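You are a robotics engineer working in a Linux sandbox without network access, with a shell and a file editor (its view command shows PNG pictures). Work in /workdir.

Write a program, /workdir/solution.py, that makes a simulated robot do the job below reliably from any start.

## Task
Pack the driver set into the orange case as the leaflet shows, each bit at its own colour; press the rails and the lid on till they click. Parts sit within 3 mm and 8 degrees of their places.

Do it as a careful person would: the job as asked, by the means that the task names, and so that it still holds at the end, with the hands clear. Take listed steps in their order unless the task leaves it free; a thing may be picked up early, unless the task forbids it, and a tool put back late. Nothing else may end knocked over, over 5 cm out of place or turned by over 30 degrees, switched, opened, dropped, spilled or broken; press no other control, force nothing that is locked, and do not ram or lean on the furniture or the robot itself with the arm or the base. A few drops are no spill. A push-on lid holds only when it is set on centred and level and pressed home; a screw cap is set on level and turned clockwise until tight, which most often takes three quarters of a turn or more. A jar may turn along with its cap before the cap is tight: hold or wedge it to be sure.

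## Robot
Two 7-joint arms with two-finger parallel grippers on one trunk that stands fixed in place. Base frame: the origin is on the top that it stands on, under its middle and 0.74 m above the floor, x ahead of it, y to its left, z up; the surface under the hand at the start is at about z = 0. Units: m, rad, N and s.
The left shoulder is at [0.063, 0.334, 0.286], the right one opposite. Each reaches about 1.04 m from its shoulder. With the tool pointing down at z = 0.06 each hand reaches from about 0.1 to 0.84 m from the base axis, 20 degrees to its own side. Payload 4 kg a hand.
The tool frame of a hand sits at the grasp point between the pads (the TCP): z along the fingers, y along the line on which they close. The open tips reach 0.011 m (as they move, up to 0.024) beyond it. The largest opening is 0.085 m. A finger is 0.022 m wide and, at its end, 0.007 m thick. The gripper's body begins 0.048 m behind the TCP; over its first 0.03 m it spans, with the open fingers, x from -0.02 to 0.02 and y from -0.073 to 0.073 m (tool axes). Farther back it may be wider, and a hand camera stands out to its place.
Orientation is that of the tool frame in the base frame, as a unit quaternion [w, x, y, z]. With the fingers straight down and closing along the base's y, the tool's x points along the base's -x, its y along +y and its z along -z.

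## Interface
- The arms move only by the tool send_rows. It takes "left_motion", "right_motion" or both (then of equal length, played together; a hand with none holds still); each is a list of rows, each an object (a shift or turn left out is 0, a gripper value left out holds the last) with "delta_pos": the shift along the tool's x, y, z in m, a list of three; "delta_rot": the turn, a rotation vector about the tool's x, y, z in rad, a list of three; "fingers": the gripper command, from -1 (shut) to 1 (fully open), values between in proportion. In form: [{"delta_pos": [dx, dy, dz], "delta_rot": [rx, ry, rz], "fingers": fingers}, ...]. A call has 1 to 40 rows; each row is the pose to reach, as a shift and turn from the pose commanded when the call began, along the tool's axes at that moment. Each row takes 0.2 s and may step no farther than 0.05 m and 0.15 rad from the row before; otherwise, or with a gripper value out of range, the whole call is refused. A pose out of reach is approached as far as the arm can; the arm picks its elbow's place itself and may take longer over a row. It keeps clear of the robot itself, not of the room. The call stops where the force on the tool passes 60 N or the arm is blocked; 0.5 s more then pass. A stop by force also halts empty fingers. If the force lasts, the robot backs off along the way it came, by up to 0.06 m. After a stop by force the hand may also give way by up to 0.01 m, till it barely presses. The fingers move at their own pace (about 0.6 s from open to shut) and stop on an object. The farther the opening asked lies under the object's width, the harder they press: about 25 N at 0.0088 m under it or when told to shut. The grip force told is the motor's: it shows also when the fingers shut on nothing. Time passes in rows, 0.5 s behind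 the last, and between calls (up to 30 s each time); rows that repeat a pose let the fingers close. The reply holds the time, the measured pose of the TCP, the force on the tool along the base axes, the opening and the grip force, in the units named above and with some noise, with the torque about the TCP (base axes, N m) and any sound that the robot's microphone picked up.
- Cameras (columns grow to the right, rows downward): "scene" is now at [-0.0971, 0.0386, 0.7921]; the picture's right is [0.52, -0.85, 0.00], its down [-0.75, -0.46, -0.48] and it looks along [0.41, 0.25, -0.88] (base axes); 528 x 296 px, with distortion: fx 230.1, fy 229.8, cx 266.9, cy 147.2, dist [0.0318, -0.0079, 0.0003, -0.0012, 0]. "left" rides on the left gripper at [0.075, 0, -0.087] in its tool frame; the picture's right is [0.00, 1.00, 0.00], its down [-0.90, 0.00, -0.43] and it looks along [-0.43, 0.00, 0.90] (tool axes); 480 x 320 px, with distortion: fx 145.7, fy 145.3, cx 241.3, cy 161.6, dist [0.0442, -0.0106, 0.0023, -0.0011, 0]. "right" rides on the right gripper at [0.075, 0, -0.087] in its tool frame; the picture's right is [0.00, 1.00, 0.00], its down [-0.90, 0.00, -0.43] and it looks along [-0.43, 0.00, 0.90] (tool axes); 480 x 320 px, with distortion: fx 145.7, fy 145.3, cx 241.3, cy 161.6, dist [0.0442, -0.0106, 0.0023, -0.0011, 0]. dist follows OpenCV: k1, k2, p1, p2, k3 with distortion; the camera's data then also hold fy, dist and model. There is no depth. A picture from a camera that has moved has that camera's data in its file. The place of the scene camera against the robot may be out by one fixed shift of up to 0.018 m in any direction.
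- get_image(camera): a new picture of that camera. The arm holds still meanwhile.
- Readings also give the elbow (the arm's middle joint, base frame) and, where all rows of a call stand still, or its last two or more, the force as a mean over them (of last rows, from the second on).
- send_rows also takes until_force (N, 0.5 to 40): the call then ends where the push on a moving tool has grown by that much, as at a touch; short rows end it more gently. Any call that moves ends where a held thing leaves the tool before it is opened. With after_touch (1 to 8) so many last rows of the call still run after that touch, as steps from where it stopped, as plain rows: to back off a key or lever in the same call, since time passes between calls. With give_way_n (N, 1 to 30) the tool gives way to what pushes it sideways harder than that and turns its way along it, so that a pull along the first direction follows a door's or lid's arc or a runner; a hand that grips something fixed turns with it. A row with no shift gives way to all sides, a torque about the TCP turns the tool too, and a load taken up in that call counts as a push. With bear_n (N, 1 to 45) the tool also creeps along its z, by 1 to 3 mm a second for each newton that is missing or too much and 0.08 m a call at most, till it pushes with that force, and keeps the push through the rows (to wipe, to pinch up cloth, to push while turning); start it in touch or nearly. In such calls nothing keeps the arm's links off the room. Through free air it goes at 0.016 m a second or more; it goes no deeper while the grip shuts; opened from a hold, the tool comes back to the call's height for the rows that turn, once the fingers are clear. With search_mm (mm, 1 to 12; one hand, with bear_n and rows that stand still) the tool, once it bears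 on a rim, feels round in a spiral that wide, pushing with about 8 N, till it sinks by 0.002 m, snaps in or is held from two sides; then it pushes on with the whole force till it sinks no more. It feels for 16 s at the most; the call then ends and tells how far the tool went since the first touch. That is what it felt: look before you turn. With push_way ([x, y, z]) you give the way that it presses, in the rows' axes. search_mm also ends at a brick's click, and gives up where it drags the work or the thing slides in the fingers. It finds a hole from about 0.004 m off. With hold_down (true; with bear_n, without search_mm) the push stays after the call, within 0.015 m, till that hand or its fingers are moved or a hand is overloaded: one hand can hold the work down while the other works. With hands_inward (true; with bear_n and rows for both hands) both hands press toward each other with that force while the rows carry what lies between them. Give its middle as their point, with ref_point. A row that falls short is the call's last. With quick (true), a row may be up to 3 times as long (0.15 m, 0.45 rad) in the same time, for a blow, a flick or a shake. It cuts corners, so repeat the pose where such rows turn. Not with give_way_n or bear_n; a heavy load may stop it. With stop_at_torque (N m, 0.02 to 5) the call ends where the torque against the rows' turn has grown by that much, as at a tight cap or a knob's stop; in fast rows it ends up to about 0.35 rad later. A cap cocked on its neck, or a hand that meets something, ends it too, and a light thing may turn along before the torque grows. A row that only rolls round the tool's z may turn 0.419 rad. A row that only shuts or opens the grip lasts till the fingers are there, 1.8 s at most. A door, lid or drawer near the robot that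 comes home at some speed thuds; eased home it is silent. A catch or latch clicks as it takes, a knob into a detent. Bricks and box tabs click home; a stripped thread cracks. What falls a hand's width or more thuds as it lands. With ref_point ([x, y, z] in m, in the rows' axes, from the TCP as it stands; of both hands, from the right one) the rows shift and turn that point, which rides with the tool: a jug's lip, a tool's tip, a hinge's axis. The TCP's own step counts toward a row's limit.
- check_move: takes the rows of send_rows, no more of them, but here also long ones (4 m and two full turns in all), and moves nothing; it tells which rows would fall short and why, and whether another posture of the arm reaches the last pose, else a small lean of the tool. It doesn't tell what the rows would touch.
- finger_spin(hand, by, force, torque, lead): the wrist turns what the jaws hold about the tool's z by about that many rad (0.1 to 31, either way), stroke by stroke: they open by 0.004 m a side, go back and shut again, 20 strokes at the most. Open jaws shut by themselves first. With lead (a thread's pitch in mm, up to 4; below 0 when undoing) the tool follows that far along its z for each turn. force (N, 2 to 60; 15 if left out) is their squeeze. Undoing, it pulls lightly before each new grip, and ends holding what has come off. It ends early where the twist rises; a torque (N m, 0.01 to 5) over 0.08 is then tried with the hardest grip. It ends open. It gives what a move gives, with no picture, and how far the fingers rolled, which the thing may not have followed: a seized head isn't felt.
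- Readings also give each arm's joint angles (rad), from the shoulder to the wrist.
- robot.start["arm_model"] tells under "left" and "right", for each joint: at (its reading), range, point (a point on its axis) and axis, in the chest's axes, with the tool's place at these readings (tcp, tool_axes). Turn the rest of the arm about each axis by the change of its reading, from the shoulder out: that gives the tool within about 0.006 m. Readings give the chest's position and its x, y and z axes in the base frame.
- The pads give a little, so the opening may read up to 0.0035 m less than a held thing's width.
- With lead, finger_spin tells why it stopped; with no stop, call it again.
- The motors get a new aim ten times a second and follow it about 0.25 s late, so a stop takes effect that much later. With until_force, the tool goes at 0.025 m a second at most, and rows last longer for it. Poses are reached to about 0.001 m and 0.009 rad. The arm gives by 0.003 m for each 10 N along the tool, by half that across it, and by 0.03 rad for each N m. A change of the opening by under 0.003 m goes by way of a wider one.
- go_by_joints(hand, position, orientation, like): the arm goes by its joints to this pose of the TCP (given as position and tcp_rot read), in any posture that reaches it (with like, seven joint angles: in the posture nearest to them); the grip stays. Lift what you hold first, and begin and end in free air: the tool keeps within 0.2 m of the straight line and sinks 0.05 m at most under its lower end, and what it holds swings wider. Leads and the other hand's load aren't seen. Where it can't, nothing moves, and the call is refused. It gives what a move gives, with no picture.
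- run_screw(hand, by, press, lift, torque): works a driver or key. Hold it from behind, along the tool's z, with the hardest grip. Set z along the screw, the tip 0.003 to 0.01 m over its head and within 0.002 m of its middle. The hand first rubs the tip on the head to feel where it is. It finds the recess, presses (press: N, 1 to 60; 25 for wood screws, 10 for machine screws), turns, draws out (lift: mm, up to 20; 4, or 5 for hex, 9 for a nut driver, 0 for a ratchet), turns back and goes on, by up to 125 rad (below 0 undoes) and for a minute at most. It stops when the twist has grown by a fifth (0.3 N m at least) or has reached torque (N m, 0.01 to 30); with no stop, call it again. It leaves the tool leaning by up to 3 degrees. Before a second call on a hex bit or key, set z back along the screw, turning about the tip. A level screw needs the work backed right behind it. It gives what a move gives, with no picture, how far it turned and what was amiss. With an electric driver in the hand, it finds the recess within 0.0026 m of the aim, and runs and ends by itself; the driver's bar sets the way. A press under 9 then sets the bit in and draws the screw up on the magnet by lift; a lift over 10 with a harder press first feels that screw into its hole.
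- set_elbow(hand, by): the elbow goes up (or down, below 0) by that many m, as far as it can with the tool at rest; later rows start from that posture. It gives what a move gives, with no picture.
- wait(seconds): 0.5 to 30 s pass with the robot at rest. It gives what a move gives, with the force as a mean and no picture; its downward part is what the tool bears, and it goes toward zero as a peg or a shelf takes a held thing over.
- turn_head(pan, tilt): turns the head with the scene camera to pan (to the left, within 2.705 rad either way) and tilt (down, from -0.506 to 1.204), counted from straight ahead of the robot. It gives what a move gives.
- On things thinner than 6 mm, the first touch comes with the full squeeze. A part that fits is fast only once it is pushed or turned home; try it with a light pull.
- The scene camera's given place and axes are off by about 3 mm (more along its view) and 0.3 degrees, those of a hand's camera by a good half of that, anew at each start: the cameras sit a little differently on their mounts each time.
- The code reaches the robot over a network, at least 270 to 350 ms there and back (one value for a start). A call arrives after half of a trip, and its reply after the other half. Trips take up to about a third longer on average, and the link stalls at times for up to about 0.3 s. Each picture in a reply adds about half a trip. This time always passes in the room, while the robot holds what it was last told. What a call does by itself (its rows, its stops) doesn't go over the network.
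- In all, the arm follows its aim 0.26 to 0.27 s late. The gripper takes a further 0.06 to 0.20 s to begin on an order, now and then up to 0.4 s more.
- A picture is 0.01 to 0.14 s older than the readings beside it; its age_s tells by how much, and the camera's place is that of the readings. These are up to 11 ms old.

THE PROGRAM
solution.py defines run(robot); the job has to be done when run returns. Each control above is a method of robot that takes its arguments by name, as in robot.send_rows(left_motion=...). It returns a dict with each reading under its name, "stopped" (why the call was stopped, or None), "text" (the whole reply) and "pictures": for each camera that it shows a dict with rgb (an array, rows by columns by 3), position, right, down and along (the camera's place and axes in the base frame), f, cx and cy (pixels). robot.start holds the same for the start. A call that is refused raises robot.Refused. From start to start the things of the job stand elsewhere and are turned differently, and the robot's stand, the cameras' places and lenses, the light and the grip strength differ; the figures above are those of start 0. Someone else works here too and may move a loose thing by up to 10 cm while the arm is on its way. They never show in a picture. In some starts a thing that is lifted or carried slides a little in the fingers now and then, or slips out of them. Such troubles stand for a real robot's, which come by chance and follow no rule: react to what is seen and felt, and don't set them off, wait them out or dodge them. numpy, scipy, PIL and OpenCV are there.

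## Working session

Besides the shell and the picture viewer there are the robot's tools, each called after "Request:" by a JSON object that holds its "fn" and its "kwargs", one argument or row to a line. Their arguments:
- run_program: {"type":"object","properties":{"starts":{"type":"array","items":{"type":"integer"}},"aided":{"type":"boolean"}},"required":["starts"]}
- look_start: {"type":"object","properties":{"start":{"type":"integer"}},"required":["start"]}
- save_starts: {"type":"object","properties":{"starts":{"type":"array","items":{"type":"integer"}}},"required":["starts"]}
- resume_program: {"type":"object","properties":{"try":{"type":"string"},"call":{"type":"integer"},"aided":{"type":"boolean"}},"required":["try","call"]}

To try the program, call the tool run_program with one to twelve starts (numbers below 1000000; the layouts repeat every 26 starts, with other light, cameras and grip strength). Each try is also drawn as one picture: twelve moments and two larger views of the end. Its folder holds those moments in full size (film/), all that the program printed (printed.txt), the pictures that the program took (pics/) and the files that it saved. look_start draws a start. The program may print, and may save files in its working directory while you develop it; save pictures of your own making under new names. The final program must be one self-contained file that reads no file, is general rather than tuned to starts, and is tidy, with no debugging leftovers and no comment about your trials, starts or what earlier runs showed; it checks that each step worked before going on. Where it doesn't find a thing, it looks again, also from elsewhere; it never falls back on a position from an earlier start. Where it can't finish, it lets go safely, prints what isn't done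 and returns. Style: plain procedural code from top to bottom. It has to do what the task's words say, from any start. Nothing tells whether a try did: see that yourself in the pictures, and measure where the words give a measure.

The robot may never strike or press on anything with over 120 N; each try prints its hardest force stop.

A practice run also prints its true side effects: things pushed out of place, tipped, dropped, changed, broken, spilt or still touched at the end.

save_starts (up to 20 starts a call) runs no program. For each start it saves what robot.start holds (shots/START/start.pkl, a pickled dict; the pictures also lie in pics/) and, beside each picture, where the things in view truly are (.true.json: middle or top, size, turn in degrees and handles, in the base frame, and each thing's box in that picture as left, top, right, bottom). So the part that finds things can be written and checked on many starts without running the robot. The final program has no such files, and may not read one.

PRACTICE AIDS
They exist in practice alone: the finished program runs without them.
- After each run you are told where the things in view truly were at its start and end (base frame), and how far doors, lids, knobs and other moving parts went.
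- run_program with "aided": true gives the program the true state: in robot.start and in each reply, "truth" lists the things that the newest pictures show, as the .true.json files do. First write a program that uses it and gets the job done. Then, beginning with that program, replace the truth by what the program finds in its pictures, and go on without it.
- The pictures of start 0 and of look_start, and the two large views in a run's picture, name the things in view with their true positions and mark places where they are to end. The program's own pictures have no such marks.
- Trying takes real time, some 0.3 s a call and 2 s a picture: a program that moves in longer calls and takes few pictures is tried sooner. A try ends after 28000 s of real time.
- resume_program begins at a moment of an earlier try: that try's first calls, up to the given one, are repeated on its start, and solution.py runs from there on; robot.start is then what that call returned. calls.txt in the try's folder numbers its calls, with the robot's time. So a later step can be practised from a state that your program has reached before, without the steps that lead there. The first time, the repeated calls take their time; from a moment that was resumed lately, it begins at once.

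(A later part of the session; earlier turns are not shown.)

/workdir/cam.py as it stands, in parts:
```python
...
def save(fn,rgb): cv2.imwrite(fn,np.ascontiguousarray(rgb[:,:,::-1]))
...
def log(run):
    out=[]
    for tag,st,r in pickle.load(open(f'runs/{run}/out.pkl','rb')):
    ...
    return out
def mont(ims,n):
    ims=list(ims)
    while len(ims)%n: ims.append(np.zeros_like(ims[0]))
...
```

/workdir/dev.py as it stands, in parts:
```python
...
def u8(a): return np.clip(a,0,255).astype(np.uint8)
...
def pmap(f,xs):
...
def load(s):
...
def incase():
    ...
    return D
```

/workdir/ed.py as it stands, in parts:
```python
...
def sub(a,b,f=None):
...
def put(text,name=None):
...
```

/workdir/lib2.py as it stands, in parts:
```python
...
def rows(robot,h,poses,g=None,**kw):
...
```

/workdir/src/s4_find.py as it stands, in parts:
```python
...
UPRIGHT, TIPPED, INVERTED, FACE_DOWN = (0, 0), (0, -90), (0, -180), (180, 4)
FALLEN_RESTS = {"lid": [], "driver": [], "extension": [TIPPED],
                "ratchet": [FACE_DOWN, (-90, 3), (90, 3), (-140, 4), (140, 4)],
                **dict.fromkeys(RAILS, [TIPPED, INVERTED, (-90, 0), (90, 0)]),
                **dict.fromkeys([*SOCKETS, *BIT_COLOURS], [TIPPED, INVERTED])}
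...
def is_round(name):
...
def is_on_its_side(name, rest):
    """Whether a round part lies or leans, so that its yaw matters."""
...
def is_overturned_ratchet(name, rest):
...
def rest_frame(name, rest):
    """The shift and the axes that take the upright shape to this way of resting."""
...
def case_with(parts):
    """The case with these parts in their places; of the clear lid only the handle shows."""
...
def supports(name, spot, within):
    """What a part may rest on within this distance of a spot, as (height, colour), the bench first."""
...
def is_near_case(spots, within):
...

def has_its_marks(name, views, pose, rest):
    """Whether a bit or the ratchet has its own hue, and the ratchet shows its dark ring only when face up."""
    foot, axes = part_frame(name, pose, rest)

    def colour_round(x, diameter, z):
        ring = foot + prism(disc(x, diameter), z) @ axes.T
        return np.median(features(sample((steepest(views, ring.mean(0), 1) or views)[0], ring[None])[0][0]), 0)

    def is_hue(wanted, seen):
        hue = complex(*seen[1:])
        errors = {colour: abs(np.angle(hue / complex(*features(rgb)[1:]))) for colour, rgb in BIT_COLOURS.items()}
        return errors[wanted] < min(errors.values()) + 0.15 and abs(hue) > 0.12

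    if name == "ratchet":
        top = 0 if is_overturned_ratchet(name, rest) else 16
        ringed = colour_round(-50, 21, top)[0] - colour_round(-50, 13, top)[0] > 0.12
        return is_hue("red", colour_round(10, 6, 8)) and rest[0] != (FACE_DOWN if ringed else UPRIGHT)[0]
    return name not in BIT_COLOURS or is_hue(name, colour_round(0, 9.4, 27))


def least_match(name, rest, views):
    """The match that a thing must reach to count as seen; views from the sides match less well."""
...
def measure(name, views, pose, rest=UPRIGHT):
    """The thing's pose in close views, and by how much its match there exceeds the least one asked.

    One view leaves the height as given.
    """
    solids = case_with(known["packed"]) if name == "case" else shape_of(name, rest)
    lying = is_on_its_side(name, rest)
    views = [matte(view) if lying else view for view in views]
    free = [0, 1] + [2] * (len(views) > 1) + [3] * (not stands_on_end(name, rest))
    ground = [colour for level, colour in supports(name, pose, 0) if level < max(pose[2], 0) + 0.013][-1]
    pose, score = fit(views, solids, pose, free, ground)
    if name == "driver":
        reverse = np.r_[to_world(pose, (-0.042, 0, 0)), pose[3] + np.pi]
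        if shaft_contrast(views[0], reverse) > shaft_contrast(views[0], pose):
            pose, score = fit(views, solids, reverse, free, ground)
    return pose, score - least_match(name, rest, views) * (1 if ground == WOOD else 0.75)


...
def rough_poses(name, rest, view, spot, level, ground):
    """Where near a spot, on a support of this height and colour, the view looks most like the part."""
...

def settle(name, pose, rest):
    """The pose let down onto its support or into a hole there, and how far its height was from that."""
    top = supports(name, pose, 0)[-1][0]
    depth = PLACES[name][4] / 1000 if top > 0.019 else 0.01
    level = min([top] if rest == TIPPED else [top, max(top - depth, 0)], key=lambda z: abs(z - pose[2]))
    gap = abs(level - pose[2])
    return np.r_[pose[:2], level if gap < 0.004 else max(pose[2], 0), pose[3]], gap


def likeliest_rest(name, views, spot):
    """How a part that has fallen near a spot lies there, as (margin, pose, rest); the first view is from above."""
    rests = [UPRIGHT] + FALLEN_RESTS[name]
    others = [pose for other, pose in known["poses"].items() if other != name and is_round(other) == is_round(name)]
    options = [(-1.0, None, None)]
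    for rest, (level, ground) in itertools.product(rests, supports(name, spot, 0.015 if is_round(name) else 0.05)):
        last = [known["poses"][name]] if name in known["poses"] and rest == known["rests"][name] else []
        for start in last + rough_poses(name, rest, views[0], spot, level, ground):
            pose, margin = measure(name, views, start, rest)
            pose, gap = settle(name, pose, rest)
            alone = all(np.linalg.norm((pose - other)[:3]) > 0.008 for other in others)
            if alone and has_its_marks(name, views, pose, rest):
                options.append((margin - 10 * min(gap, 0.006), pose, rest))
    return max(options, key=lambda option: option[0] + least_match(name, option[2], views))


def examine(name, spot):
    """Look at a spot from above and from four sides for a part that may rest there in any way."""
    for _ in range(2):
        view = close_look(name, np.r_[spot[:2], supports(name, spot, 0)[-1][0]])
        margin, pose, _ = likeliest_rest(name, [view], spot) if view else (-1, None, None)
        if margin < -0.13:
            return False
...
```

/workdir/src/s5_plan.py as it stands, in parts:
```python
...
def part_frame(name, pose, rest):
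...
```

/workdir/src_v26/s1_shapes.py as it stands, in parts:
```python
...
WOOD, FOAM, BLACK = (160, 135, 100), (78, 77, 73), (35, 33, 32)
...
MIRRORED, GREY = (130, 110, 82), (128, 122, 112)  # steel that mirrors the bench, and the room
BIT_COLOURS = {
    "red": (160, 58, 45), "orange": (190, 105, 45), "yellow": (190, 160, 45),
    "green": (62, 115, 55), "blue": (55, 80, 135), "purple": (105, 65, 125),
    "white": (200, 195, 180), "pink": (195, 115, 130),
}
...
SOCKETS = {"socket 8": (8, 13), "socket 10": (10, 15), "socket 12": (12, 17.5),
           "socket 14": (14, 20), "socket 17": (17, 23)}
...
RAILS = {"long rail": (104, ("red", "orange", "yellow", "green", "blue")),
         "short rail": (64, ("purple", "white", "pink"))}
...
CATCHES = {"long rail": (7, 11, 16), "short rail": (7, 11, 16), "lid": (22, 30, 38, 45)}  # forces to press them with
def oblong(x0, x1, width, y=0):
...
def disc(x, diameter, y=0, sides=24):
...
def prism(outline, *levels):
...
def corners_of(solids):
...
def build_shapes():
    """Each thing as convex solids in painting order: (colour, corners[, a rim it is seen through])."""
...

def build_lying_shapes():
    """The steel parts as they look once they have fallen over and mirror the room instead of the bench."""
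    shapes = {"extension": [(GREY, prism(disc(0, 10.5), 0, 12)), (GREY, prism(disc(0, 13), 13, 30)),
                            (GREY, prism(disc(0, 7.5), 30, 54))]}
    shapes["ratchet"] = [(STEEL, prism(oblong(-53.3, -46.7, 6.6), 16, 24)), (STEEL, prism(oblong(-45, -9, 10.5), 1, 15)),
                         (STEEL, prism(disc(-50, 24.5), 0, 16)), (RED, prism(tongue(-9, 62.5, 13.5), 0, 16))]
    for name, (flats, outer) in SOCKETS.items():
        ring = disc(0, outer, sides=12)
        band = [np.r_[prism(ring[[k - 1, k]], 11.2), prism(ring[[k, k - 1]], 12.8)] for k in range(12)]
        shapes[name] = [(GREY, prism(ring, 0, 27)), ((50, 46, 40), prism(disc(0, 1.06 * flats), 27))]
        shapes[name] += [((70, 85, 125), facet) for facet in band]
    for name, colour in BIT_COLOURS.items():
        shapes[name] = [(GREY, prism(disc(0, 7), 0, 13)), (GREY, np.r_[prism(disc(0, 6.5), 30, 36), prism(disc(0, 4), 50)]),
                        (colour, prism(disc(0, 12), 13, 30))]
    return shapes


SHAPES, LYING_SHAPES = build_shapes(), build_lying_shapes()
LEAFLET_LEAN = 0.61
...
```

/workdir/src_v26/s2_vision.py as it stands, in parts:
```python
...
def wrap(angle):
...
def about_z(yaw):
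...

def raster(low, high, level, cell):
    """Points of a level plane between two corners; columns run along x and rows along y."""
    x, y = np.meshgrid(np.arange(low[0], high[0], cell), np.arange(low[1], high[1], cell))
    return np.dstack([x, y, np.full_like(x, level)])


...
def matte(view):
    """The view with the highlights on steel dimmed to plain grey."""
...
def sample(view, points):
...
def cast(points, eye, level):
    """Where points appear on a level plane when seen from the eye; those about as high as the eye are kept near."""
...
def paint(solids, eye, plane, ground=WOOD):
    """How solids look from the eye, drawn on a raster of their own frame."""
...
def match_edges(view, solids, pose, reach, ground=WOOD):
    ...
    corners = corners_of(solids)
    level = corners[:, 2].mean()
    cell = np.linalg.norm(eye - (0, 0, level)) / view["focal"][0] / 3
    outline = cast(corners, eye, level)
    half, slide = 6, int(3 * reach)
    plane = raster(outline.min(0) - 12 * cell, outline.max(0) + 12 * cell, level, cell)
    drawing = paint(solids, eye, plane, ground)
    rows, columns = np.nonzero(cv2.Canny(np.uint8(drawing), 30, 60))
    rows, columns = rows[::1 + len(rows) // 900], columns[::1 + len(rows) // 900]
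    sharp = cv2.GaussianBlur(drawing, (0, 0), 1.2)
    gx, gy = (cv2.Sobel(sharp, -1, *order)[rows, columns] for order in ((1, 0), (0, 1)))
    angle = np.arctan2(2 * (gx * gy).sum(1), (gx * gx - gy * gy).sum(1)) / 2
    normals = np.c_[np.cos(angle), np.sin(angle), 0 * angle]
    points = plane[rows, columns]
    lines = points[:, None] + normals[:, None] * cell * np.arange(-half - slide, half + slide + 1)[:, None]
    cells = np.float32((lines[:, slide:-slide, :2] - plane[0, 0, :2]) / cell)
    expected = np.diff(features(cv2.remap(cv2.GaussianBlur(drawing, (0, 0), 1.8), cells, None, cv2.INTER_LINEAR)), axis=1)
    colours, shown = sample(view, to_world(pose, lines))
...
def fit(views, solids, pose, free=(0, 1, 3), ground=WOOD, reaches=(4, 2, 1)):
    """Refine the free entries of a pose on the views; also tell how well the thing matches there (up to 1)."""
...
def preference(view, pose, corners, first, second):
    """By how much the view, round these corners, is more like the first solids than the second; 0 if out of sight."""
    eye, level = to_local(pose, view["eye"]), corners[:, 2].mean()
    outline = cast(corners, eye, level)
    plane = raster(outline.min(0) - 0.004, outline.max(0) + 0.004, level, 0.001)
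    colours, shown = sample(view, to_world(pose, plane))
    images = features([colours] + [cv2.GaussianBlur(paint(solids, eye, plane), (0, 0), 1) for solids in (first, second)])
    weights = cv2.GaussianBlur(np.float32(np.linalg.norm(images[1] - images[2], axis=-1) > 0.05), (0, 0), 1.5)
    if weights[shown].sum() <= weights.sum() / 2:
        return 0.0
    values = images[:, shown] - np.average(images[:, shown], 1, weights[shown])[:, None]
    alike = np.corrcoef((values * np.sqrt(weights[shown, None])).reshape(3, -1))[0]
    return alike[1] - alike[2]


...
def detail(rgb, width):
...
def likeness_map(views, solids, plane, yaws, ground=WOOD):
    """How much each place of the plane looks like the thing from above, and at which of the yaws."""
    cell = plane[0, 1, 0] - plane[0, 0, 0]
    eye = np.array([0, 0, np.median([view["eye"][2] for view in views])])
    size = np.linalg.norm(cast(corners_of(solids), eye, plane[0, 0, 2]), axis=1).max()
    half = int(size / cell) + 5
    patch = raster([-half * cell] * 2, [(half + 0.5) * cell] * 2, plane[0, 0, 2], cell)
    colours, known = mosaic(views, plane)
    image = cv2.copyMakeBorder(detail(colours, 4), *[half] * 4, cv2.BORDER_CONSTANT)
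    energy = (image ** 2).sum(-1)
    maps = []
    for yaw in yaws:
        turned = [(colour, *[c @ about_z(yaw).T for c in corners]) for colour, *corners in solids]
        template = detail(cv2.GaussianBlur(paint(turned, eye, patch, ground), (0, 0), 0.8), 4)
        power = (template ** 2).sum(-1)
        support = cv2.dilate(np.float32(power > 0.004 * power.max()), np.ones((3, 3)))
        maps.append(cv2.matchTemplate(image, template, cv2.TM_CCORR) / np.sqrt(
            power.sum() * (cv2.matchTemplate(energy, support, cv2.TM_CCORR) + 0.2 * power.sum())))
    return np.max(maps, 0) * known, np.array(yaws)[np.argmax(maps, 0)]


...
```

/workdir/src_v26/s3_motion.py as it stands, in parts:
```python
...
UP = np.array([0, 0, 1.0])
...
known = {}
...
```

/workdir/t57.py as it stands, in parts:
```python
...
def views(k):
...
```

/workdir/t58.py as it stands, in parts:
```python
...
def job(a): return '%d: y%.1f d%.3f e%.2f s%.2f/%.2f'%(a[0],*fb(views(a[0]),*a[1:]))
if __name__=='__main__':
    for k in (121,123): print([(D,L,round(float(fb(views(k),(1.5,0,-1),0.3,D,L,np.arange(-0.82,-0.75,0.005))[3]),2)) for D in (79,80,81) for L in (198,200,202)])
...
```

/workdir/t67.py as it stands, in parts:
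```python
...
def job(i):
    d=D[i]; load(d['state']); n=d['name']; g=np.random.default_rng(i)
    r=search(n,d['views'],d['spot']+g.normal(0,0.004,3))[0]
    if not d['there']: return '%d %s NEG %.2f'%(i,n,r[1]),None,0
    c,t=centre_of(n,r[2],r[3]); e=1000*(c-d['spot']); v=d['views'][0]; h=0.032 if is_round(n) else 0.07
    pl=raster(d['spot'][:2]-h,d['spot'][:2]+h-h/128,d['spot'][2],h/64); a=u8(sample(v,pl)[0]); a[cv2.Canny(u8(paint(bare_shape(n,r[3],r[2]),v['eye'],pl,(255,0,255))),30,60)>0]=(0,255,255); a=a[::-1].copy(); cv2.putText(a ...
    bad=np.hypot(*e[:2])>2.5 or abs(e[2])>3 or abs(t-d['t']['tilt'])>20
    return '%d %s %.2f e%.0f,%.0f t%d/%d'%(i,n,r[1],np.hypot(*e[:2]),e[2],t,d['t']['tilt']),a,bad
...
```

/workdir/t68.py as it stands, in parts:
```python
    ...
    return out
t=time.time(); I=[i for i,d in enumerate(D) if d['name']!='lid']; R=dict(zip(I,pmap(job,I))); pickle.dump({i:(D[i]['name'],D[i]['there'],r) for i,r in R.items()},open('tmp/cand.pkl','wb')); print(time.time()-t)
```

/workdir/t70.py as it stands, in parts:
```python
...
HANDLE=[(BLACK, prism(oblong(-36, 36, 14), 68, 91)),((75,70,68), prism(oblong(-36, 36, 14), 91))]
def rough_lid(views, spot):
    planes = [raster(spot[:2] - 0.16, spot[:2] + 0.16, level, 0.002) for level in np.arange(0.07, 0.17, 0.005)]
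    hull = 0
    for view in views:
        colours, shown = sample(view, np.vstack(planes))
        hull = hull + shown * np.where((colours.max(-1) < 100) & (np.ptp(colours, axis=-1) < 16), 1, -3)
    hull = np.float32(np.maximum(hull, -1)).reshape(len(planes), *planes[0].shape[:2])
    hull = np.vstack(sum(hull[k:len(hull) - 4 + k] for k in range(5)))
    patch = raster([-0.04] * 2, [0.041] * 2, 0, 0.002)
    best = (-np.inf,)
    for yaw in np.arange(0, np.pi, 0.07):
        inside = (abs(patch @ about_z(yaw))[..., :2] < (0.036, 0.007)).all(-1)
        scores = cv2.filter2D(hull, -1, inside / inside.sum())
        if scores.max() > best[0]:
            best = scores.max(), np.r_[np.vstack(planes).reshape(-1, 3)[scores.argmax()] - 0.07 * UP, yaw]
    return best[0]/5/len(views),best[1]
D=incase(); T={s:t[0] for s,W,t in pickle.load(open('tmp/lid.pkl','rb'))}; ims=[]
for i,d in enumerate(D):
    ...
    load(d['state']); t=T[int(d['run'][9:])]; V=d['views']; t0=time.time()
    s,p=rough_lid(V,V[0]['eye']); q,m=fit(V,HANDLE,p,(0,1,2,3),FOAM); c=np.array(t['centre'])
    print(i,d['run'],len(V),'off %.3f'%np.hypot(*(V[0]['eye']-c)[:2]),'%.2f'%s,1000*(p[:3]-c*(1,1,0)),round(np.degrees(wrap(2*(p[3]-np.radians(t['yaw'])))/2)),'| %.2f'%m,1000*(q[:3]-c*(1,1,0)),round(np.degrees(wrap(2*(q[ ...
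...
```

View /workdir/tmp/a.png

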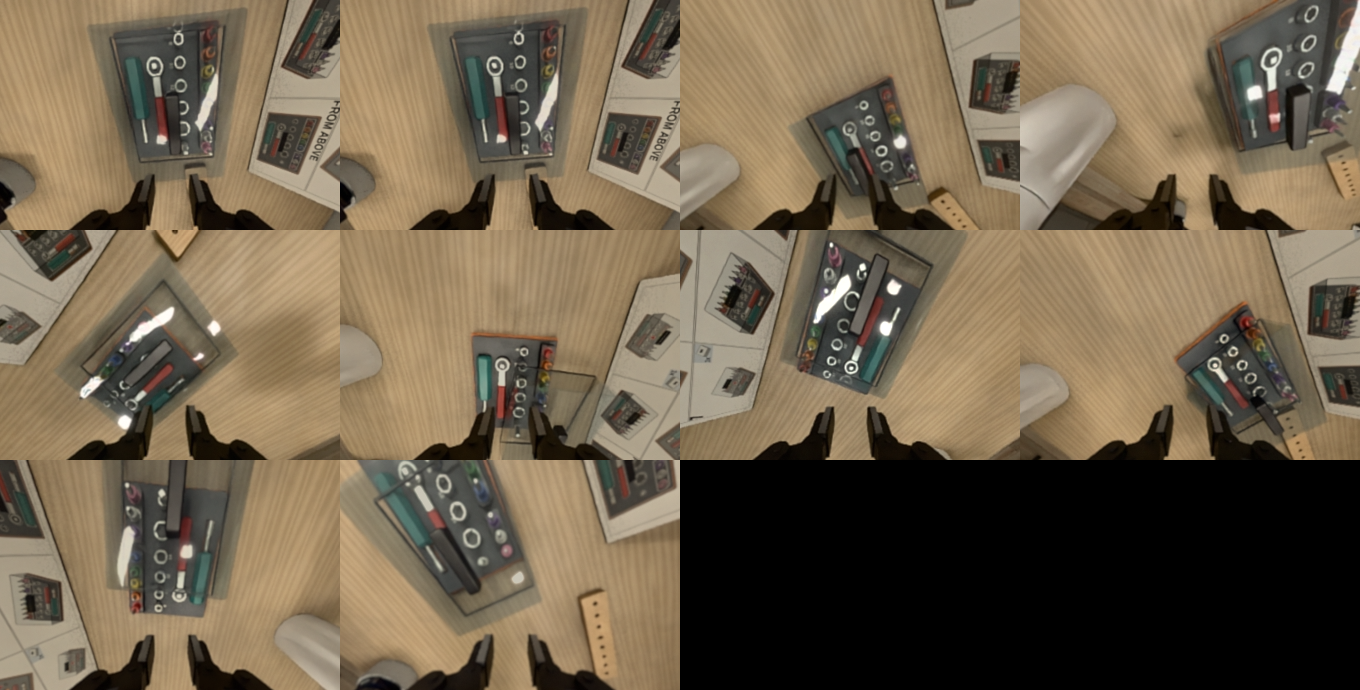

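```bash
cd /workdir && export OMP_NUM_THREADS=1; cat tmp/t68.out | tail -1; python - <<'EOF'
from ed import *
sub('''    rows, columns = rows[::1 + len(rows) // 900], columns[::1 + len(rows) // 900]
''','''    rows, columns = (found[::1 + len(found) // 900] if len(found) else [0] for found in (rows, columns))
''')
s=open('t70.py').read()
s=s.replace('''    best = (-np.inf,)
''','''    best = []
''').replace('''        if scores.max() > best[0]:
            best = scores.max(), np.r_[np.vstack(planes).reshape(-1, 3)[scores.argmax()] - 0.07 * UP, yaw]
    return best[0]/5/len(views),best[1]''','''        best += [(layer.max(), np.r_[plane.reshape(-1, 3)[layer.argmax()] - 0.07 * UP, yaw]) for plane, layer in zip(planes, np.split(scores, len(planes) - 4))]
    return sorted(best,key=lambda b:-b[0])[:24]''').replace("np.pi, 0.07)","np.pi, 0.12)").replace("s,p=rough_lid(V,V[0]['eye']); q,m=fit(V,HANDLE,p,(0,1,2,3),FOAM)","s,p,q,m=max(((k,p,*fit(V,HANDLE,p,(0,1,2,3),(55,55,52))) for k,(s,p) in enumerate(rough_lid(V,V[0]['eye']))),key=lambda r:round(r[3],1)-r[0]*1e-4)")
open('t70.py','w').write(s)
EOF
python t70.py
```

```text
20 026_start202 5 off 0.058 23.00 [ 39.86 -11.78   0.  ] -19 | 0.05 [ 40.13 -15.88   3.61] -22 [0.009, 0.123] 8.4s
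21 026_start202 5 off 0.095 0.00 [-2.84 -7.08 10.  ] 1 | 0.40 [ 0.85 -6.85 19.19] 0 [0.009, 0.123] 5.2s
22 026_start202 5 off 0.118 21.00 [-6.27 -2.16 10.  ] 1 | 0.22 [-1.09 -2.56 15.33] 3 [0.009, 0.123] 4.0s
23 026_start202 5 off 0.108 0.00 [ 0.1  -3.51 20.  ] -6 | 0.30 [ 1.35 -5.64 20.39] 2 [0.009, 0.123] 4.8s
33 026_start204 5 off 0.098 5.00 [ -5.56 -18.83  15.  ] -1 | 0.19 [ -8.63 -19.55  18.08] -1 [0.008, 0.122] 6.8s
42 026_start205 5 off 0.072 3.00 [ 1.51 -6.4  15.  ] -8 | 0.31 [-1.18 -5.52 20.07] -3 [0.0, 0.134] 7.5s
55 026_start207 5 off 0.031 1.00 [-1.9  -5.64  0.  ] -3 | 0.30 [ 0.54 -4.12 16.42] -2 [0.006, 0.123] 7.4s
56 026_start207 5 off 0.007 3.00 [ 4.85 -1.57 10.  ] -3 | 0.30 [ 0.87 -3.1  17.07] -2 [0.006, 0.123] 7.3s
68 026_start209 5 off 0.009 1.00 [31.27 24.02  0.  ] -23 | 0.06 [29.32 21.75  2.76] -23 [0.0, 0.126] 7.1s
69 026_start209 5 off 0.100 3.00 [ 0.33 -7.21 15.  ] -2 | 0.15 [-1.26 -5.59 16.35] 2 [0.0, 0.126] 6.3s
```

View /workdir/tmp/a.png

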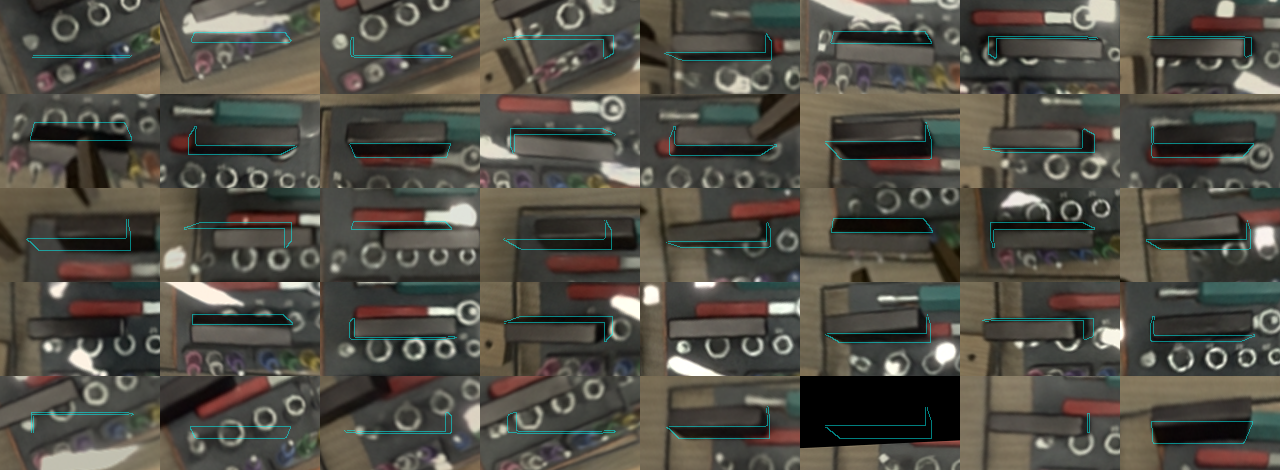

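```bash
cd /workdir && export OMP_NUM_THREADS=1; cat tmp/t68.out | tail -1; python - <<'EOF'
s=open('t70.py').read()
s=s.replace("np.where((colours.max(-1) < 100) & (np.ptp(colours, axis=-1) < 16), 1, -3)","np.where(np.ptp(colours, axis=-1) < 20, np.interp(colours.max(-1), (25, 45, 110, 140), (1, 0, 0, -1)), -1)").replace("(55,55,52)","FOAM")
open('t70.py','w').write(s)
EOF
python t70.py
```

```text
20 026_start202 5 off 0.058 0.00 [ 1.86 -3.78 10.  ] 1 | 0.74 [ 0.15 -3.98 19.56] 0 [0.009, 0.123] 5.0s
21 026_start202 5 off 0.095 0.00 [-0.84 -3.08  0.  ] 1 | 0.58 [ 0.36 -4.39 19.5 ] 0 [0.009, 0.123] 6.6s
22 026_start202 5 off 0.118 0.00 [-0.27 -2.16  5.  ] 1 | 0.60 [ 0.37 -3.7  19.15] 1 [0.009, 0.123] 6.1s
23 026_start202 5 off 0.108 0.00 [ 0.1  -3.51 10.  ] 1 | 0.63 [ 0.95 -4.71 19.81] 1 [0.009, 0.123] 5.9s
33 026_start204 5 off 0.098 0.00 [-3.56 -0.83 10.  ] -1 | 0.55 [-5.7   0.65 19.79] -2 [0.008, 0.122] 6.9s
42 026_start205 5 off 0.072 12.00 [-0.49 -2.4  15.  ] -1 | 0.56 [-2.29 -5.44 22.45] -1 [0.0, 0.134] 3.8s
55 026_start207 5 off 0.031 0.00 [ 0.1  -5.64  0.  ] -3 | 0.67 [ 0.44 -4.55 18.23] -1 [0.006, 0.123] 5.9s
56 026_start207 5 off 0.007 3.00 [ 0.85 -5.57  5.  ] -3 | 0.65 [ 0.6  -4.24 19.55] 0 [0.006, 0.123] 3.9s
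68 026_start209 5 off 0.009 6.00 [-0.73 -3.98  5.  ] 11 | 0.56 [-1.3  -6.19 15.85] 2 [0.0, 0.126] 5.8s
69 026_start209 5 off 0.100 7.00 [-1.67 -5.21  0.  ] -2 | 0.56 [-0.98 -5.57 16.14] 1 [0.0, 0.126] 6.2s
```

```bash
cd /workdir && export OMP_NUM_THREADS=1; for i in $(seq 55); do [ -f tmp/cand.pkl ] && break; sleep 10; done; tail -1 tmp/t68.out; cat > t71.py <<'EOF'
from dev import *
C=pickle.load(open('tmp/cand.pkl','rb'))
def ok(c,n): e=c['err']; return np.hypot(*e[:2])<(3 if is_round(n) else 6) and abs(e[2])<3.5 and abs(c['tilt']-c['true'])<=23
def show(c): return '%s%s s%.2f p%.2f r%.2f g%.0f e%.0f,%.0f'%(c['src'][0],str(c['rest']).replace(' ',''),c['score'],c['pref'],c['reg']/c['area'],1000*c['gap'],np.hypot(*c['err'][:2]),c['err'][2])+' nomark'*(not c['marks'])
def merit(c,n,w): return c['score']+w[0]*np.nan_to_num(c['pref'])+w[1]*c['reg']/c['area']*is_round(n)-w[2]*(min(c['gap'],0.006) if c['rest'] in [UPRIGHT]+FALLEN_RESTS[n] else w[3])
if __name__=='__main__':
    res=[]
    for w in itertools.product((0,0.2,0.5,1),(0,0.05,0.1,0.2),(0,5,10,20),(0.002,0.004)):
        res.append((sum(ok(max(r,key=lambda c:merit(c,n,w)),n) for n,there,r in C.values() if there),w))
    print(sum(t for _,t,_ in C.values()),sum(any(ok(c,n) for c in r) for n,t,r in C.values() if t),[(int(a),b) for a,b in sorted(res)[-8:]],res[:8]); w=max(res)[1]
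    for i,(n,there,r) in C.items():
        b=max(r,key=lambda c:merit(c,n,w)); g=[c for c in r if ok(c,n)]
        if not there or not ok(b,n) or b['score']<0.25 or not b['marks']: print(i,n,b['true'] if there else 'NEG',show(b),'|',there and not ok(b,n) and g and show(max(g,key=lambda c:merit(c,n,w))) or '')
EOF
python t71.py
```

```text
694.0391566753387
76 74 [(70, (0.5, 0.1, 20, 0.002)), (71, (0, 0.05, 5, 0.002)), (71, (0, 0.05, 5, 0.004)), (71, (0, 0.1, 0, 0.002)), (71, (0, 0.1, 0, 0.004)), (71, (0, 0.1, 5, 0.002)), (72, (0, 0.1, 5, 0.004)), (72, (0, 0.2, 5, 0.004))] [(np.int64(67), (0, 0, 0, 0.002)), (np.int64(67), (0, 0, 0, 0.004)), (np.int64(69), (0, 0, 5, 0.002)), (np.int64(69), (0, 0, 5, 0.004)), (np.int64(68), (0, 0, 10, 0.002)), (np.int64(68), (0, 0, 10, 0.004)), (np.int64(67), (0, 0, 20, 0.002)), (np.int64(67), (0, 0, 20, 0.004))]
4 short rail NEG o(0,0) s0.40 p-0.22 r-1.62 g10 e15,-22 | 
5 short rail NEG o(0,0) s0.39 p-0.26 r-1.66 g10 e3,-22 | 
12 orange 53 r(0,-150) s0.43 p0.85 r1.43 g2 e4,-5 | r(0,-45) s0.42 p0.91 r1.37 g10 e1,2
28 socket 14 NEG o(0,-180) s0.45 p-0.29 r-1.70 g3 e1,-12 | 
54 pink 38 r(0,-150) s0.46 p0.57 r1.38 g5 e4,-4 | r(0,-30) s0.46 p0.55 r1.31 g0 e0,2
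74 socket 14 NEG o(0,-90) s0.28 p-0.21 r-1.91 g4 e22,-35 | 
75 socket 14 NEG r(0,-165) s0.09 p-0.22 r-0.74 g19 e17,-29 | 
76 socket 14 NEG r(0,-105) s0.13 p-0.30 r-0.77 g8 e14,-32 | 
84 ratchet 0 o(-140,4) s0.32 p-0.08 r-0.24 g7 e51,-13 | 
85 ratchet NEG o(140,4) s0.34 p-0.14 r-0.83 g6 e17,-26 | 
86 socket 10 NEG r(0,-180) s0.22 p0.09 r0.02 g8 e2,-32 | 
87 socket 10 NEG o(0,-90) s0.19 p0.13 r0.08 g10 e12,-28 | 
88 socket 10 NEG o(0,-90) s0.27 p0.36 r0.20 g8 e23,-29 | 
89 socket 10 NEG r(0,-90) s0.28 p0.31 r0.13 g8 e20,-29 | 
90 socket 10 NEG o(0,-90) s0.28 p0.32 r0.12 g10 e4,-27 | 
91 socket 10 NEG o(0,-90) s0.22 p0.27 r0.19 g12 e25,-26 | 
92 socket 10 NEG o(0,-90) s0.21 p0.12 r0.10 g8 e17,-29 | 
93 socket 10 54 r(0,-165) s0.21 p0.17 r0.06 g15 e5,27 | 
```

```bash
cd /workdir && export OMP_NUM_THREADS=1; python - <<'EOF'
from t71 import *
w=(0,0.1,5,0.004); B=[(i,n,max(r,key=lambda c:merit(c,n,w))) for i,(n,t,r) in C.items() if t]; B=[b for b in B if ok(b[2],b[1])]
for k in('score','pref','margin'): print(k,[(i,n[-5:],round(float(c[k]),2)) for i,n,c in sorted(B,key=lambda b:b[2][k])[:7]])
for w in ((0,0,5,0.004),(0,0,10,0.004)): print([(i,n,r[0]['true'],show(b)) for i,(n,t,r) in C.items() if t and not ok(b:=max(r,key=lambda c:merit(c,n,w)),n)])
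EOF
grep -l "falls()" t*.py | tail -4; cat $(grep -l "falls()" t*.py | sort -V | tail -1) | head -30
```

```text
score [(36, 'et 12', 0.26), (57, 'ket 8', 0.29), (60, 'et 14', 0.31), (53, 'et 14', 0.32), (32, 'pink', 0.32), (78, 'ket 8', 0.32), (48, 'et 17', 0.32)]
pref [(34, 'ket 8', 0.12), (35, 'et 10', 0.24), (49, ' rail', 0.25), (19, 'nsion', 0.25), (67, 'white', 0.26), (37, 'et 14', 0.28), (48, 'et 17', 0.31)]
margin [(57, 'ket 8', -0.0), (78, 'ket 8', 0.03), (36, 'et 12', 0.04), (29, 'et 10', 0.05), (60, 'et 14', 0.1), (53, 'et 14', 0.1), (32, 'pink', 0.1)]
[(12, 'orange', 53, 'r(0,-150) s0.43 p0.85 r1.43 g2 e4,-5'), (34, 'socket 8', 90, 'o(0,-180) s0.41 p-0.41 r-1.77 g0 e19,-3'), (36, 'socket 12', 123, 'r(0,-105) s0.26 p0.42 r0.17 g4 e3,2'), (54, 'pink', 38, 'r(0,-150) s0.46 p0.57 r1.38 g5 e4,-4'), (57, 'socket 8', 180, 'o(0,-180) s0.28 p0.12 r-0.82 g1 e11,-1'), (84, 'ratchet', 0, 'o(-140,4) s0.32 p-0.08 r-0.24 g7 e51,-13'), (93, 'socket 10', 54, 'r(0,-165) s0.21 p0.17 r0.06 g15 e5,27')]
[(12, 'orange', 53, 'r(0,-150) s0.43 p0.85 r1.43 g2 e4,-5'), (34, 'socket 8', 90, 'o(0,-180) s0.41 p-0.41 r-1.77 g0 e19,-3'), (36, 'socket 12', 123, 'o(0,-90) s0.24 p0.36 r0.09 g0 e5,3'), (54, 'pink', 38, 'r(0,-150) s0.46 p0.57 r1.38 g5 e4,-4'), (57, 'socket 8', 180, 'o(0,-180) s0.28 p0.12 r-0.82 g1 e11,-1'), (60, 'socket 14', 109, 'o(0,-90) s0.28 p0.45 r0.40 g0 e4,2'), (84, 'ratchet', 0, 'o(-140,4) s0.32 p-0.08 r-0.24 g7 e51,-13'), (93, 'socket 10', 54, 'r(0,-165) s0.21 p0.17 r0.06 g15 e5,27')]
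t28.py
t35.py
t36.py
t62.py
from dev import *
F=falls(); ims=[]
for i,f in enumerate(F):
    if not f['t']: continue
    c=f['state']['poses']['case']; l=to_local(c,f['t']['centre'])
    if (abs(l[:2])<(0.11,0.09)).all(): print(i,f['run'],f['name'],np.round(1000*l),f['t']['tilt'],len(f['re']),len(f['old']),len(f['close']),len(f['state']['packed']))
def job(d):
    run=d.split('/')[1]; L=rawlog(run); seen=[]; out=[]
    for k,p in enumerate(L):
        if 'examine' not in p.get('stack','') or 'state' not in p: continue
        st=p['state']
        for n in st.get('strayed',{}):
            t=p['truth'].get(n)
            if t and 'case' in st['poses'] and n not in st['packed']:
                l=to_local(st['poses']['case'],t['centre'])
                if (abs(l[:2])<(0.11,0.09)).all() and not any(n==m and np.linalg.norm(l-q)<0.004 for m,q in seen):
                    seen.append((n,l)); out.append('%s pic %d %s %s tilt %d'%(run,k,n,np.round(1000*l),t['tilt']))
    return out
for o in pmap(job,sorted(glob.glob('runs/02[0-35]*/out.pkl')+glob.glob('runs/019*/out.pkl'))):
    for x in o: print(x)
```

```bash
cd /workdir && export OMP_NUM_THREADS=1; python - <<'EOF'
from ed import *
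sub('''def build_lying_shapes():
    """The steel parts as they look once they have fallen over and mirror the room instead of the bench."""
    shapes = {"extension": [(GREY, prism(disc(0, 10.5), 0, 12)), (GREY, prism(disc(0, 13), 13, 30)),
                            (GREY, prism(disc(0, 7.5), 30, 54))]}
''','''def build_fallen_shapes():
    """The things once they have fallen: steel mirrors the room, not the bench, and the lid shows only its handle."""
    shapes = build_shapes()
    shapes["lid"] = [(BLACK, prism(oblong(-36, 36, 14), 68, 91)), (FOAM, prism(oblong(-36, 36, 14), 91))]
    shapes["extension"] = [(GREY, prism(disc(0, 10.5), 0, 12)), (GREY, prism(disc(0, 13), 13, 30)),
                           (GREY, prism(disc(0, 7.5), 30, 54))]
''')
sub('SHAPES, LYING_SHAPES = build_shapes(), build_lying_shapes()','SHAPES, FALLEN_SHAPES = build_shapes(), build_fallen_shapes()')
put('''
def shape_of(name, rest=None, fallen=False):
    """A thing's solids as it rests. The side of a rail that faces up catches the light."""
    rest = rest or known["rests"][name]
    fallen = fallen or is_on_its_side(name, rest) or is_overturned_ratchet(name, rest)
    solids = moved((FALLEN_SHAPES if fallen else SHAPES)[name], *rest_frame(name, rest))
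    body = solids[0][1]
    return solids + [(FOAM, body[body[:, 2] > 0.014])] * (fallen and name in RAILS and rest not in (UPRIGHT, TIPPED))


def placed(name, pose, rest):
    return moved(shape_of(name, rest, fallen=True), pose[:3], about_z(pose[3]))


def scene_without(name):
    """The solids of all other known things, in painting order."""
    others = sorted(set(known["poses"]) - {name}, key=lambda other: (known["poses"][other][2], other))
    return [solid for other in others for solid in placed(other, known["poses"][other], known["rests"][other])]
''')
sub('''def raster(''','''def moved(solids, shift, axes):
    return [(colour, *[points @ axes.T + shift for points in corners]) for colour, *corners in solids]


def raster(''')
sub('''        turned = [(colour, *[c @ about_z(yaw).T for c in corners]) for colour, *corners in solids]
        template = detail(cv2.GaussianBlur(paint(turned, eye''','''        template = detail(cv2.GaussianBlur(paint(moved(solids, 0, about_z(yaw)), eye''')
sub('''    alike = np.corrcoef((values * np.sqrt(weights[shown, None])).reshape(3, -1))[0]
    return alike[1] - alike[2]
''','''    values = (values * np.sqrt(weights[shown, None])).reshape(3, -1)
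    values /= np.linalg.norm(values, axis=1, keepdims=True) + 0.001
    return values[0] @ (values[1] - values[2])


def light_and_tint(rgb):
    mean = np.float32(rgb).mean(-1, keepdims=True)
    return np.log(mean[..., 0] + 10), (rgb - mean) / (mean + 30)


def passes_for(seen, colour, darker=-0.75, lighter=0.7):
    """How well, up to 1, the lights and tints seen pass for a colour that may be shaded, lit or faded."""
    (light, tint), (own_light, own_tint) = seen, light_and_tint(colour)
    strength = np.linalg.norm(own_tint, axis=-1) + 1e-6
    fading = np.clip((tint * own_tint).sum(-1) / strength ** 2, 0.6, 1.5)
    off_tint = np.linalg.norm(tint - fading[..., None] * own_tint, axis=-1) / (0.09 + 0.15 * strength)
    off_light = (light - np.clip(light, own_light + darker, own_light + lighter)) / 0.1
    return np.exp(-(off_tint ** 2 + off_light ** 2) / 2)


def material(colour):
    """0 for grey, 1 for black and 2 for anything coloured."""
    return 2 if np.ptp(colour) > 20 else int(max(colour) < 70)


def evidence(view, plane, scene, solids):
    """For each material of the solids, how much better it explains the view than the scene does, on a plane."""
    colours, shown = sample(view, plane)
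    seen, expected = light_and_tint(colours), cv2.GaussianBlur(paint(scene, view["eye"], plane), (0, 0), 0.7)
    usual = np.max([passes_for(seen, np.roll(expected, shift, (0, 1)), darker=-1.2)
                    for shift in itertools.product((-1, 0, 1), repeat=2)], 0)
    for ground in (FOAM, WOOD):
        plain = (abs(expected - ground) < 2).all(-1) & shown
        if plain.sum() > 100:
            lit = np.median(colours[plain], 0)
            usual[plain] = (2 * passes_for(seen, lit, 0, 0) + 0.6 * passes_for(seen, lit, PP[0], 0))[plain]
    tints = {colour for colour, _ in solids if material(colour) == 2} or [GREY]
    own = [passes_for(seen, GREY), passes_for(seen, BLACK, -2, PP[1]), np.max([passes_for(seen, c) for c in tints], 0)]
    return np.float32((np.log((np.dstack(own) + 0.1) / (usual[..., None] + 0.1)) - 0.2) * shown[..., None])
''')
sub('''    solids = case_with(known["packed"]) if name == "case" else shape_of(name, rest)
    lying''','''    on_top = pose[2] > 0.005 and name in CATCHES
    solids = case_with(known["packed"]) if name == "case" else shape_of(name, rest, fallen=on_top)
    lying''')
sub('''def settle(''','''def outlined_poses(name, views, spot):
    """For each way of resting, aslant too, where near a spot the part explains best what the views show on the case."""
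    solids, scene = FALLEN_SHAPES[name], scene_without(name)
    size = np.linalg.norm(np.ptp(corners_of(solids), axis=0)) / 2
    cell = 0.001 if is_round(name) else 0.002
    centre, reach = np.r_[spot[:2], 0.025 + corners_of(solids)[:, 2].min()], 0.1 if name == "lid" else size + 0.005
    half, room = int((1.25 * size + 0.004) / cell), int((reach + 0.025) / cell)
    patch, plane = (raster([-cells * cell] * 2, [(cells + 0.5) * cell] * 2, 0, cell) for cells in (half, half + room))
    middles = np.vstack([raster([-reach] * 2, [reach] * 2, z, cell) for z in np.arange(-0.018, 0.022, 2 * cell)])
    eyes = [view["eye"] - centre for view in views]
    gains = [evidence(view, plane + centre, scene, solids) for view in views]
    cells = [np.float32(cast(middles.reshape(-1, 3), eye, 0) / cell + room).reshape(len(middles), -1, 2) for eye in eyes]

    def best_place(rest, yaw):
        shape = [(255 * np.eye(3)[material(colour)], corners) for colour, corners in placed(name, np.r_[0, 0, 0, yaw], rest)]
        down = -(corners_of(shape).max(0) + corners_of(shape).min(0)) * UP / 2
        scores = sum(cv2.remap(cv2.matchTemplate(gain, paint(moved(shape, down, np.eye(3)), eye, patch, 0), cv2.TM_CCORR),
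                               where, None, cv2.INTER_LINEAR) for gain, eye, where in zip(gains, eyes, cells))
        return scores.max(), np.r_[centre + middles.reshape(-1, 3)[scores.argmax()] + down, yaw]

    found = []
    for rest in [(0, -tip) for tip in range(0, 181, 15)] if is_round(name) else [UPRIGHT] + FALLEN_RESTS[name]:
        count = max(1, int(24 * abs(np.sin(np.radians(rest[1]))))) if is_round(name) else 48
        ranked = sorted((best_place(rest, 2 * np.pi * step / count) for step in range(count)), key=lambda item: -item[0])
        found += [(pose, rest) for _, pose in ranked[:1 if is_round(name) else 3]]
    return found


def standing_out(name, views, pose, rest):
    """By how much the views are more like the known things with the part than without it."""
    scene, part = scene_without(name), placed(name, pose, rest)
    return np.mean([preference(matte(view), np.zeros(4), corners_of(part), scene + part, scene) for view in views])


def settle(''')
put('''
def likeliest_rest(name, views, spot):
    """How a part that has fallen near a spot lies there, as (margin, pose, rest); the first view is from above."""
    steady, by_the_case = [UPRIGHT] + FALLEN_RESTS[name], may_touch_case(name, spot)
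    starts = [(known["poses"][name], known["rests"][name])] if name in known["poses"] else []
    for rest, (level, ground) in itertools.product(steady, supports(name, spot, 0.015 if is_round(name) else 0.05)):
        starts += [(pose, rest) for pose in rough_poses(name, rest, views[0], spot, level, ground)]
    if by_the_case:
        starts += outlined_poses(name, views, spot)
    others = [pose for other, pose in known["poses"].items() if other != name and is_round(other) == is_round(name)]
    options = [(-1.0, -1.0, None, None)]
    for start, rest in starts:
        pose, margin = measure(name, views, start, rest)
        pose, gap = settle(name, pose, rest) if rest in steady else (pose, 0.004)
        alone = all(np.linalg.norm((pose - other)[:3]) > 0.008 for other in others)
        if alone and margin > -0.13 and has_its_marks(name, views, pose, rest):
            margin -= (5 if by_the_case else 10) * min(gap, 0.006)
            gain = standing_out(name, views, pose, rest) if by_the_case else 1
            if gain > 0.04:
                options.append((margin + least_match(name, rest, views) + 0.2 * gain, margin, pose, rest))
    return max(options, key=lambda option: option[0])[1:]
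''')
sub('''def has_its_marks(''','''def may_touch_case(name, spot):
    return is_near_case(spot, 0.015 + np.ptp(corners_of(SHAPES[name]), axis=0).max() / 2)


def has_its_marks(''')
EOF
cat > t72.py <<'EOF'
from dev import *
PP=[-1.5,0.4]
for a in sys.argv[2:]: k,x=a.split('='); PP[int(k)]=float(x)
D=incase(); sel=sys.argv[1]; T={s:t[0] for s,W,t in pickle.load(open('tmp/lid.pkl','rb'))}
def centre_of(n,pose,rest): c=corners_of(SHAPES[n]); f=part_frame(n,pose,rest); return f[0]+f[1]@((c.min(0)+c.max(0))/2), np.degrees(np.arccos(np.clip(f[1][2,2],-1,1)))
def job(i):
    d=D[i]; load(d['state']); n=d['name']; g=np.random.default_rng(i); known['poses'].pop(n,None); spot=d['spot']+g.normal(0,0.004 if is_round(n) else 0.018,3); t0=time.time()
    if n=='lid' and d['run']<'027': d.update(t=T[int(d['run'][9:])],there=True); d['spot']=np.array(d['t']['centre']); spot=d['views'][0]['eye']
    m,pose,rest=likeliest_rest(n,d['views'],spot)
    if pose is None: return d['there'] and '%d %s NONE'%(i,n),None,d['there'],m
    c,t=centre_of(n,pose,rest); e=1000*(c-d['spot']); v=d['views'][0]; h=0.032 if is_round(n) else 0.07
    pl=raster(c[:2]-h,c[:2]+h-h/128,c[2],h/64); a=u8(sample(v,pl)[0]); a[cv2.Canny(u8(paint(placed(n,pose,rest),v['eye'],pl,(255,0,255))),30,60)>0]=(0,255,255); a=a[::-1].copy(); cv2.putText(a,'%d'%i,(0,10),0,0.35,(255,255,255))
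    if not d['there']: return '%d %s NEG %.2f'%(i,n,m),a,m>0,m
    bad=np.hypot(*e[:2])>(3 if is_round(n) else 7) or abs(e[2])>3.5 or abs(t-d['t']['tilt'])>23 or m<0
    return '%d %s m%.2f e%.0f,%.0f t%d/%d %ds'%(i,n,m,np.hypot(*e[:2]),e[2],t,d['t']['tilt'],time.time()-t0),a,bad,m
t=time.time(); R=pmap(job,[i for i,d in enumerate(D) if (str(i) in sel.split(',') if sel[0].isdigit() else {'r':is_round(d['name']),'l':not is_round(d['name']),'s':d['name'] in SOCKETS,'b':d['name'] in BIT_COLOURS,'c':d['name'] in CATCHES,'n':i>=100}[sel])])
print(' | '.join(r[0].replace('socket ','s') for r in R if r[2])); print('bad',sum(r[2] for r in R),'of',len(R),round(time.time()-t))
B=[r[1] for r in R if r[1] is not None and r[2]]
if B: save('tmp/a.png',mont(B,min(len(B),10)))
EOF
python t72.py l
```

```text
multiprocessing.pool.RemoteTraceback: 
"""
Traceback (most recent call last):
  File "/workdir/t72.py", line 9, in job
    m,pose,rest=likeliest_rest(n,d['views'],spot)
                ~~~~~~~~~~~~~~^^^^^^^^^^^^^^^^^^^
  File "/workdir/src/s4_find.py", line 478, in likeliest_rest
    starts += outlined_poses(name, views, spot)
              ~~~~~~~~~~~~~~^^^^^^^^^^^^^^^^^^^
  File "/workdir/src/s4_find.py", line 438, in outlined_poses
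    gains = [evidence(view, plane + centre, scene, solids) for view in views]
             ~~~~~~~~^^^^^^^^^^^^^^^^^^^^^^^^^^^^^^^^^^^^^
  File "/workdir/src/s2_vision.py", line 243, in evidence
    usual[plain] = (2 * passes_for(seen, lit, 0, 0) + 0.6 * passes_for(seen, lit, PP[0], 0))[plain]
                                                                                  ^^
NameError: name 'PP' is not defined. Did you mean: 'UP'?
"""

The above exception was the direct cause of the following exception:

Traceback (most recent call last):
  File "/workdir/t72.py", line 16, in <module>
    t=time.time(); R=pmap(job,[i for i,d in enumerate(D) if (str(i) in sel.split(',') if sel[0].isdigit() else {'r':is_round(d['name']),'l':not is_round(d['name']),'s':d['name'] in SOCKETS,'b':d['name'] in BIT_COLOURS,'c':d['name'] in CATCHES,'n':i>=100}[sel])])
                     ~~~~^^^^^^^^^^^^^^^^^^^^^^^^^^^^^^^^^^^^^^^^^^^^^^^^^^^^^^^^^^^^^^^^^^^^^^^^^^^^^^^^^^^^^^^^^^^^^^^^^^^^^^^^^^^^^^^^^^^^^^^^^^^^^^^^^^^^^^^^^^^^^^^^^^^^^^^^^^^^^^^^^^^^^^^^^^^^^^^^^^^^^^^^^^^^^^^^^^^^^^^^^^^^^^^^^^^^^^^^^^^^^^^^^^^^^^^^^^^^^
  File "/workdir/dev.py", line 57, in pmap
    with multiprocessing.Pool(2) as p: return p.map(f,xs,1)
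                                              ~~~~~^^^^^^^^
NameError: name 'PP' is not defined
```

```bash
cd /workdir && export OMP_NUM_THREADS=1; sed -i 's/^PP=\[-1.5,0.4\]/import dev; PP=dev.PP=[-1.5,0.4]/' t72.py; python t72.py l 2>&1 | cut -c1-900 | tail -8; python t72.py c 0=-0.8 1=0.1 2>&1 | cut -c1-900 | tail -3
```

```text
21 lid m0.42 e7,-1 t0/7 6s | 22 lid NONE | 23 lid m-0.16 e152,9 t0/7 8s | 33 lid NONE | 42 lid NONE | 69 lid NONE
bad 6 of 28 293
21 lid m0.42 e7,-1 t0/7 7s | 22 lid NONE | 23 lid m-0.16 e152,9 t0/7 9s | 33 lid NONE | 42 lid NONE | 69 lid NONE
bad 6 of 19 148
```

```bash
cd /workdir && export OMP_NUM_THREADS=1; sed -i 's/0.1 if name == "lid" else size/0.14 if name == "lid" else size/' src/s4_find.py; cat > t73.py <<'EOF'
from dev import *
import dev
D=incase(); T={s:t[0] for s,W,t in pickle.load(open('tmp/lid.pkl','rb'))}
def job(a):
    i,dev.PP=a; d=D[i]; load(d['state']); known['poses'].pop('lid',None); t=T[int(d['run'][9:])]; V=d['views']
    r=outlined_poses('lid',V,V[0]['eye']); p=r[0][0]; q,m=measure('lid',V,p)
    return '%d %s %d m%.2f g%.2f %d'%(i,np.int32(1000*(p[:3]-np.array(t['centre'])*(1,1,0))),np.degrees(wrap(2*(p[3]-np.radians(t['yaw'])))/2),m,standing_out('lid',V,q,UPRIGHT),may_touch_case('lid',V[0]['eye']))
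for pp in ([-1.5,0.4],[-0.7,0.0]): print(' | '.join(pmap(job,[(i,pp) for i,d in enumerate(D) if d['name']=='lid'])))
EOF
python t73.py
```

```text
20 [189 -93  31] 77 m-0.24 g0.05 1 | 21 [173 214  31] -27 m-0.25 g0.03 1 | 22 [-254 -128   31] -42 m-0.11 g0.02 1 | 23 [222  30  11] -19 m-0.28 g0.06 1 | 33 [232  69  31] 36 m-0.25 g0.03 1 | 42 [ 135 -140   19] -42 m-0.28 g0.04 1 | 55 [134 -63  31] 36 m-0.22 g0.14 1 | 56 [ 0 -7 19] -1 m0.43 g0.49 1 | 68 [ 0 -7 23] -2 m0.39 g0.20 1 | 69 [200 180  -4] -25 m-0.27 g-0.00 1
20 [189 -93  31] 77 m-0.24 g0.05 1 | 21 [173 214  31] -27 m-0.25 g0.03 1 | 22 [-254 -128   31] -42 m-0.11 g0.02 1 | 23 [214  30  15] -12 m-0.22 g0.09 1 | 33 [190 -96  31] 13 m-0.14 g0.06 1 | 42 [ 135 -140   19] -42 m-0.28 g0.04 1 | 55 [134 -57  -4] 5 m-0.26 g0.11 1 | 56 [136 -49  -4] 21 m-0.29 g0.05 1 | 68 [ 0 -7 19] 4 m0.39 g0.20 1 | 69 [194 136   0] -25 m-0.29 g0.05 1
```

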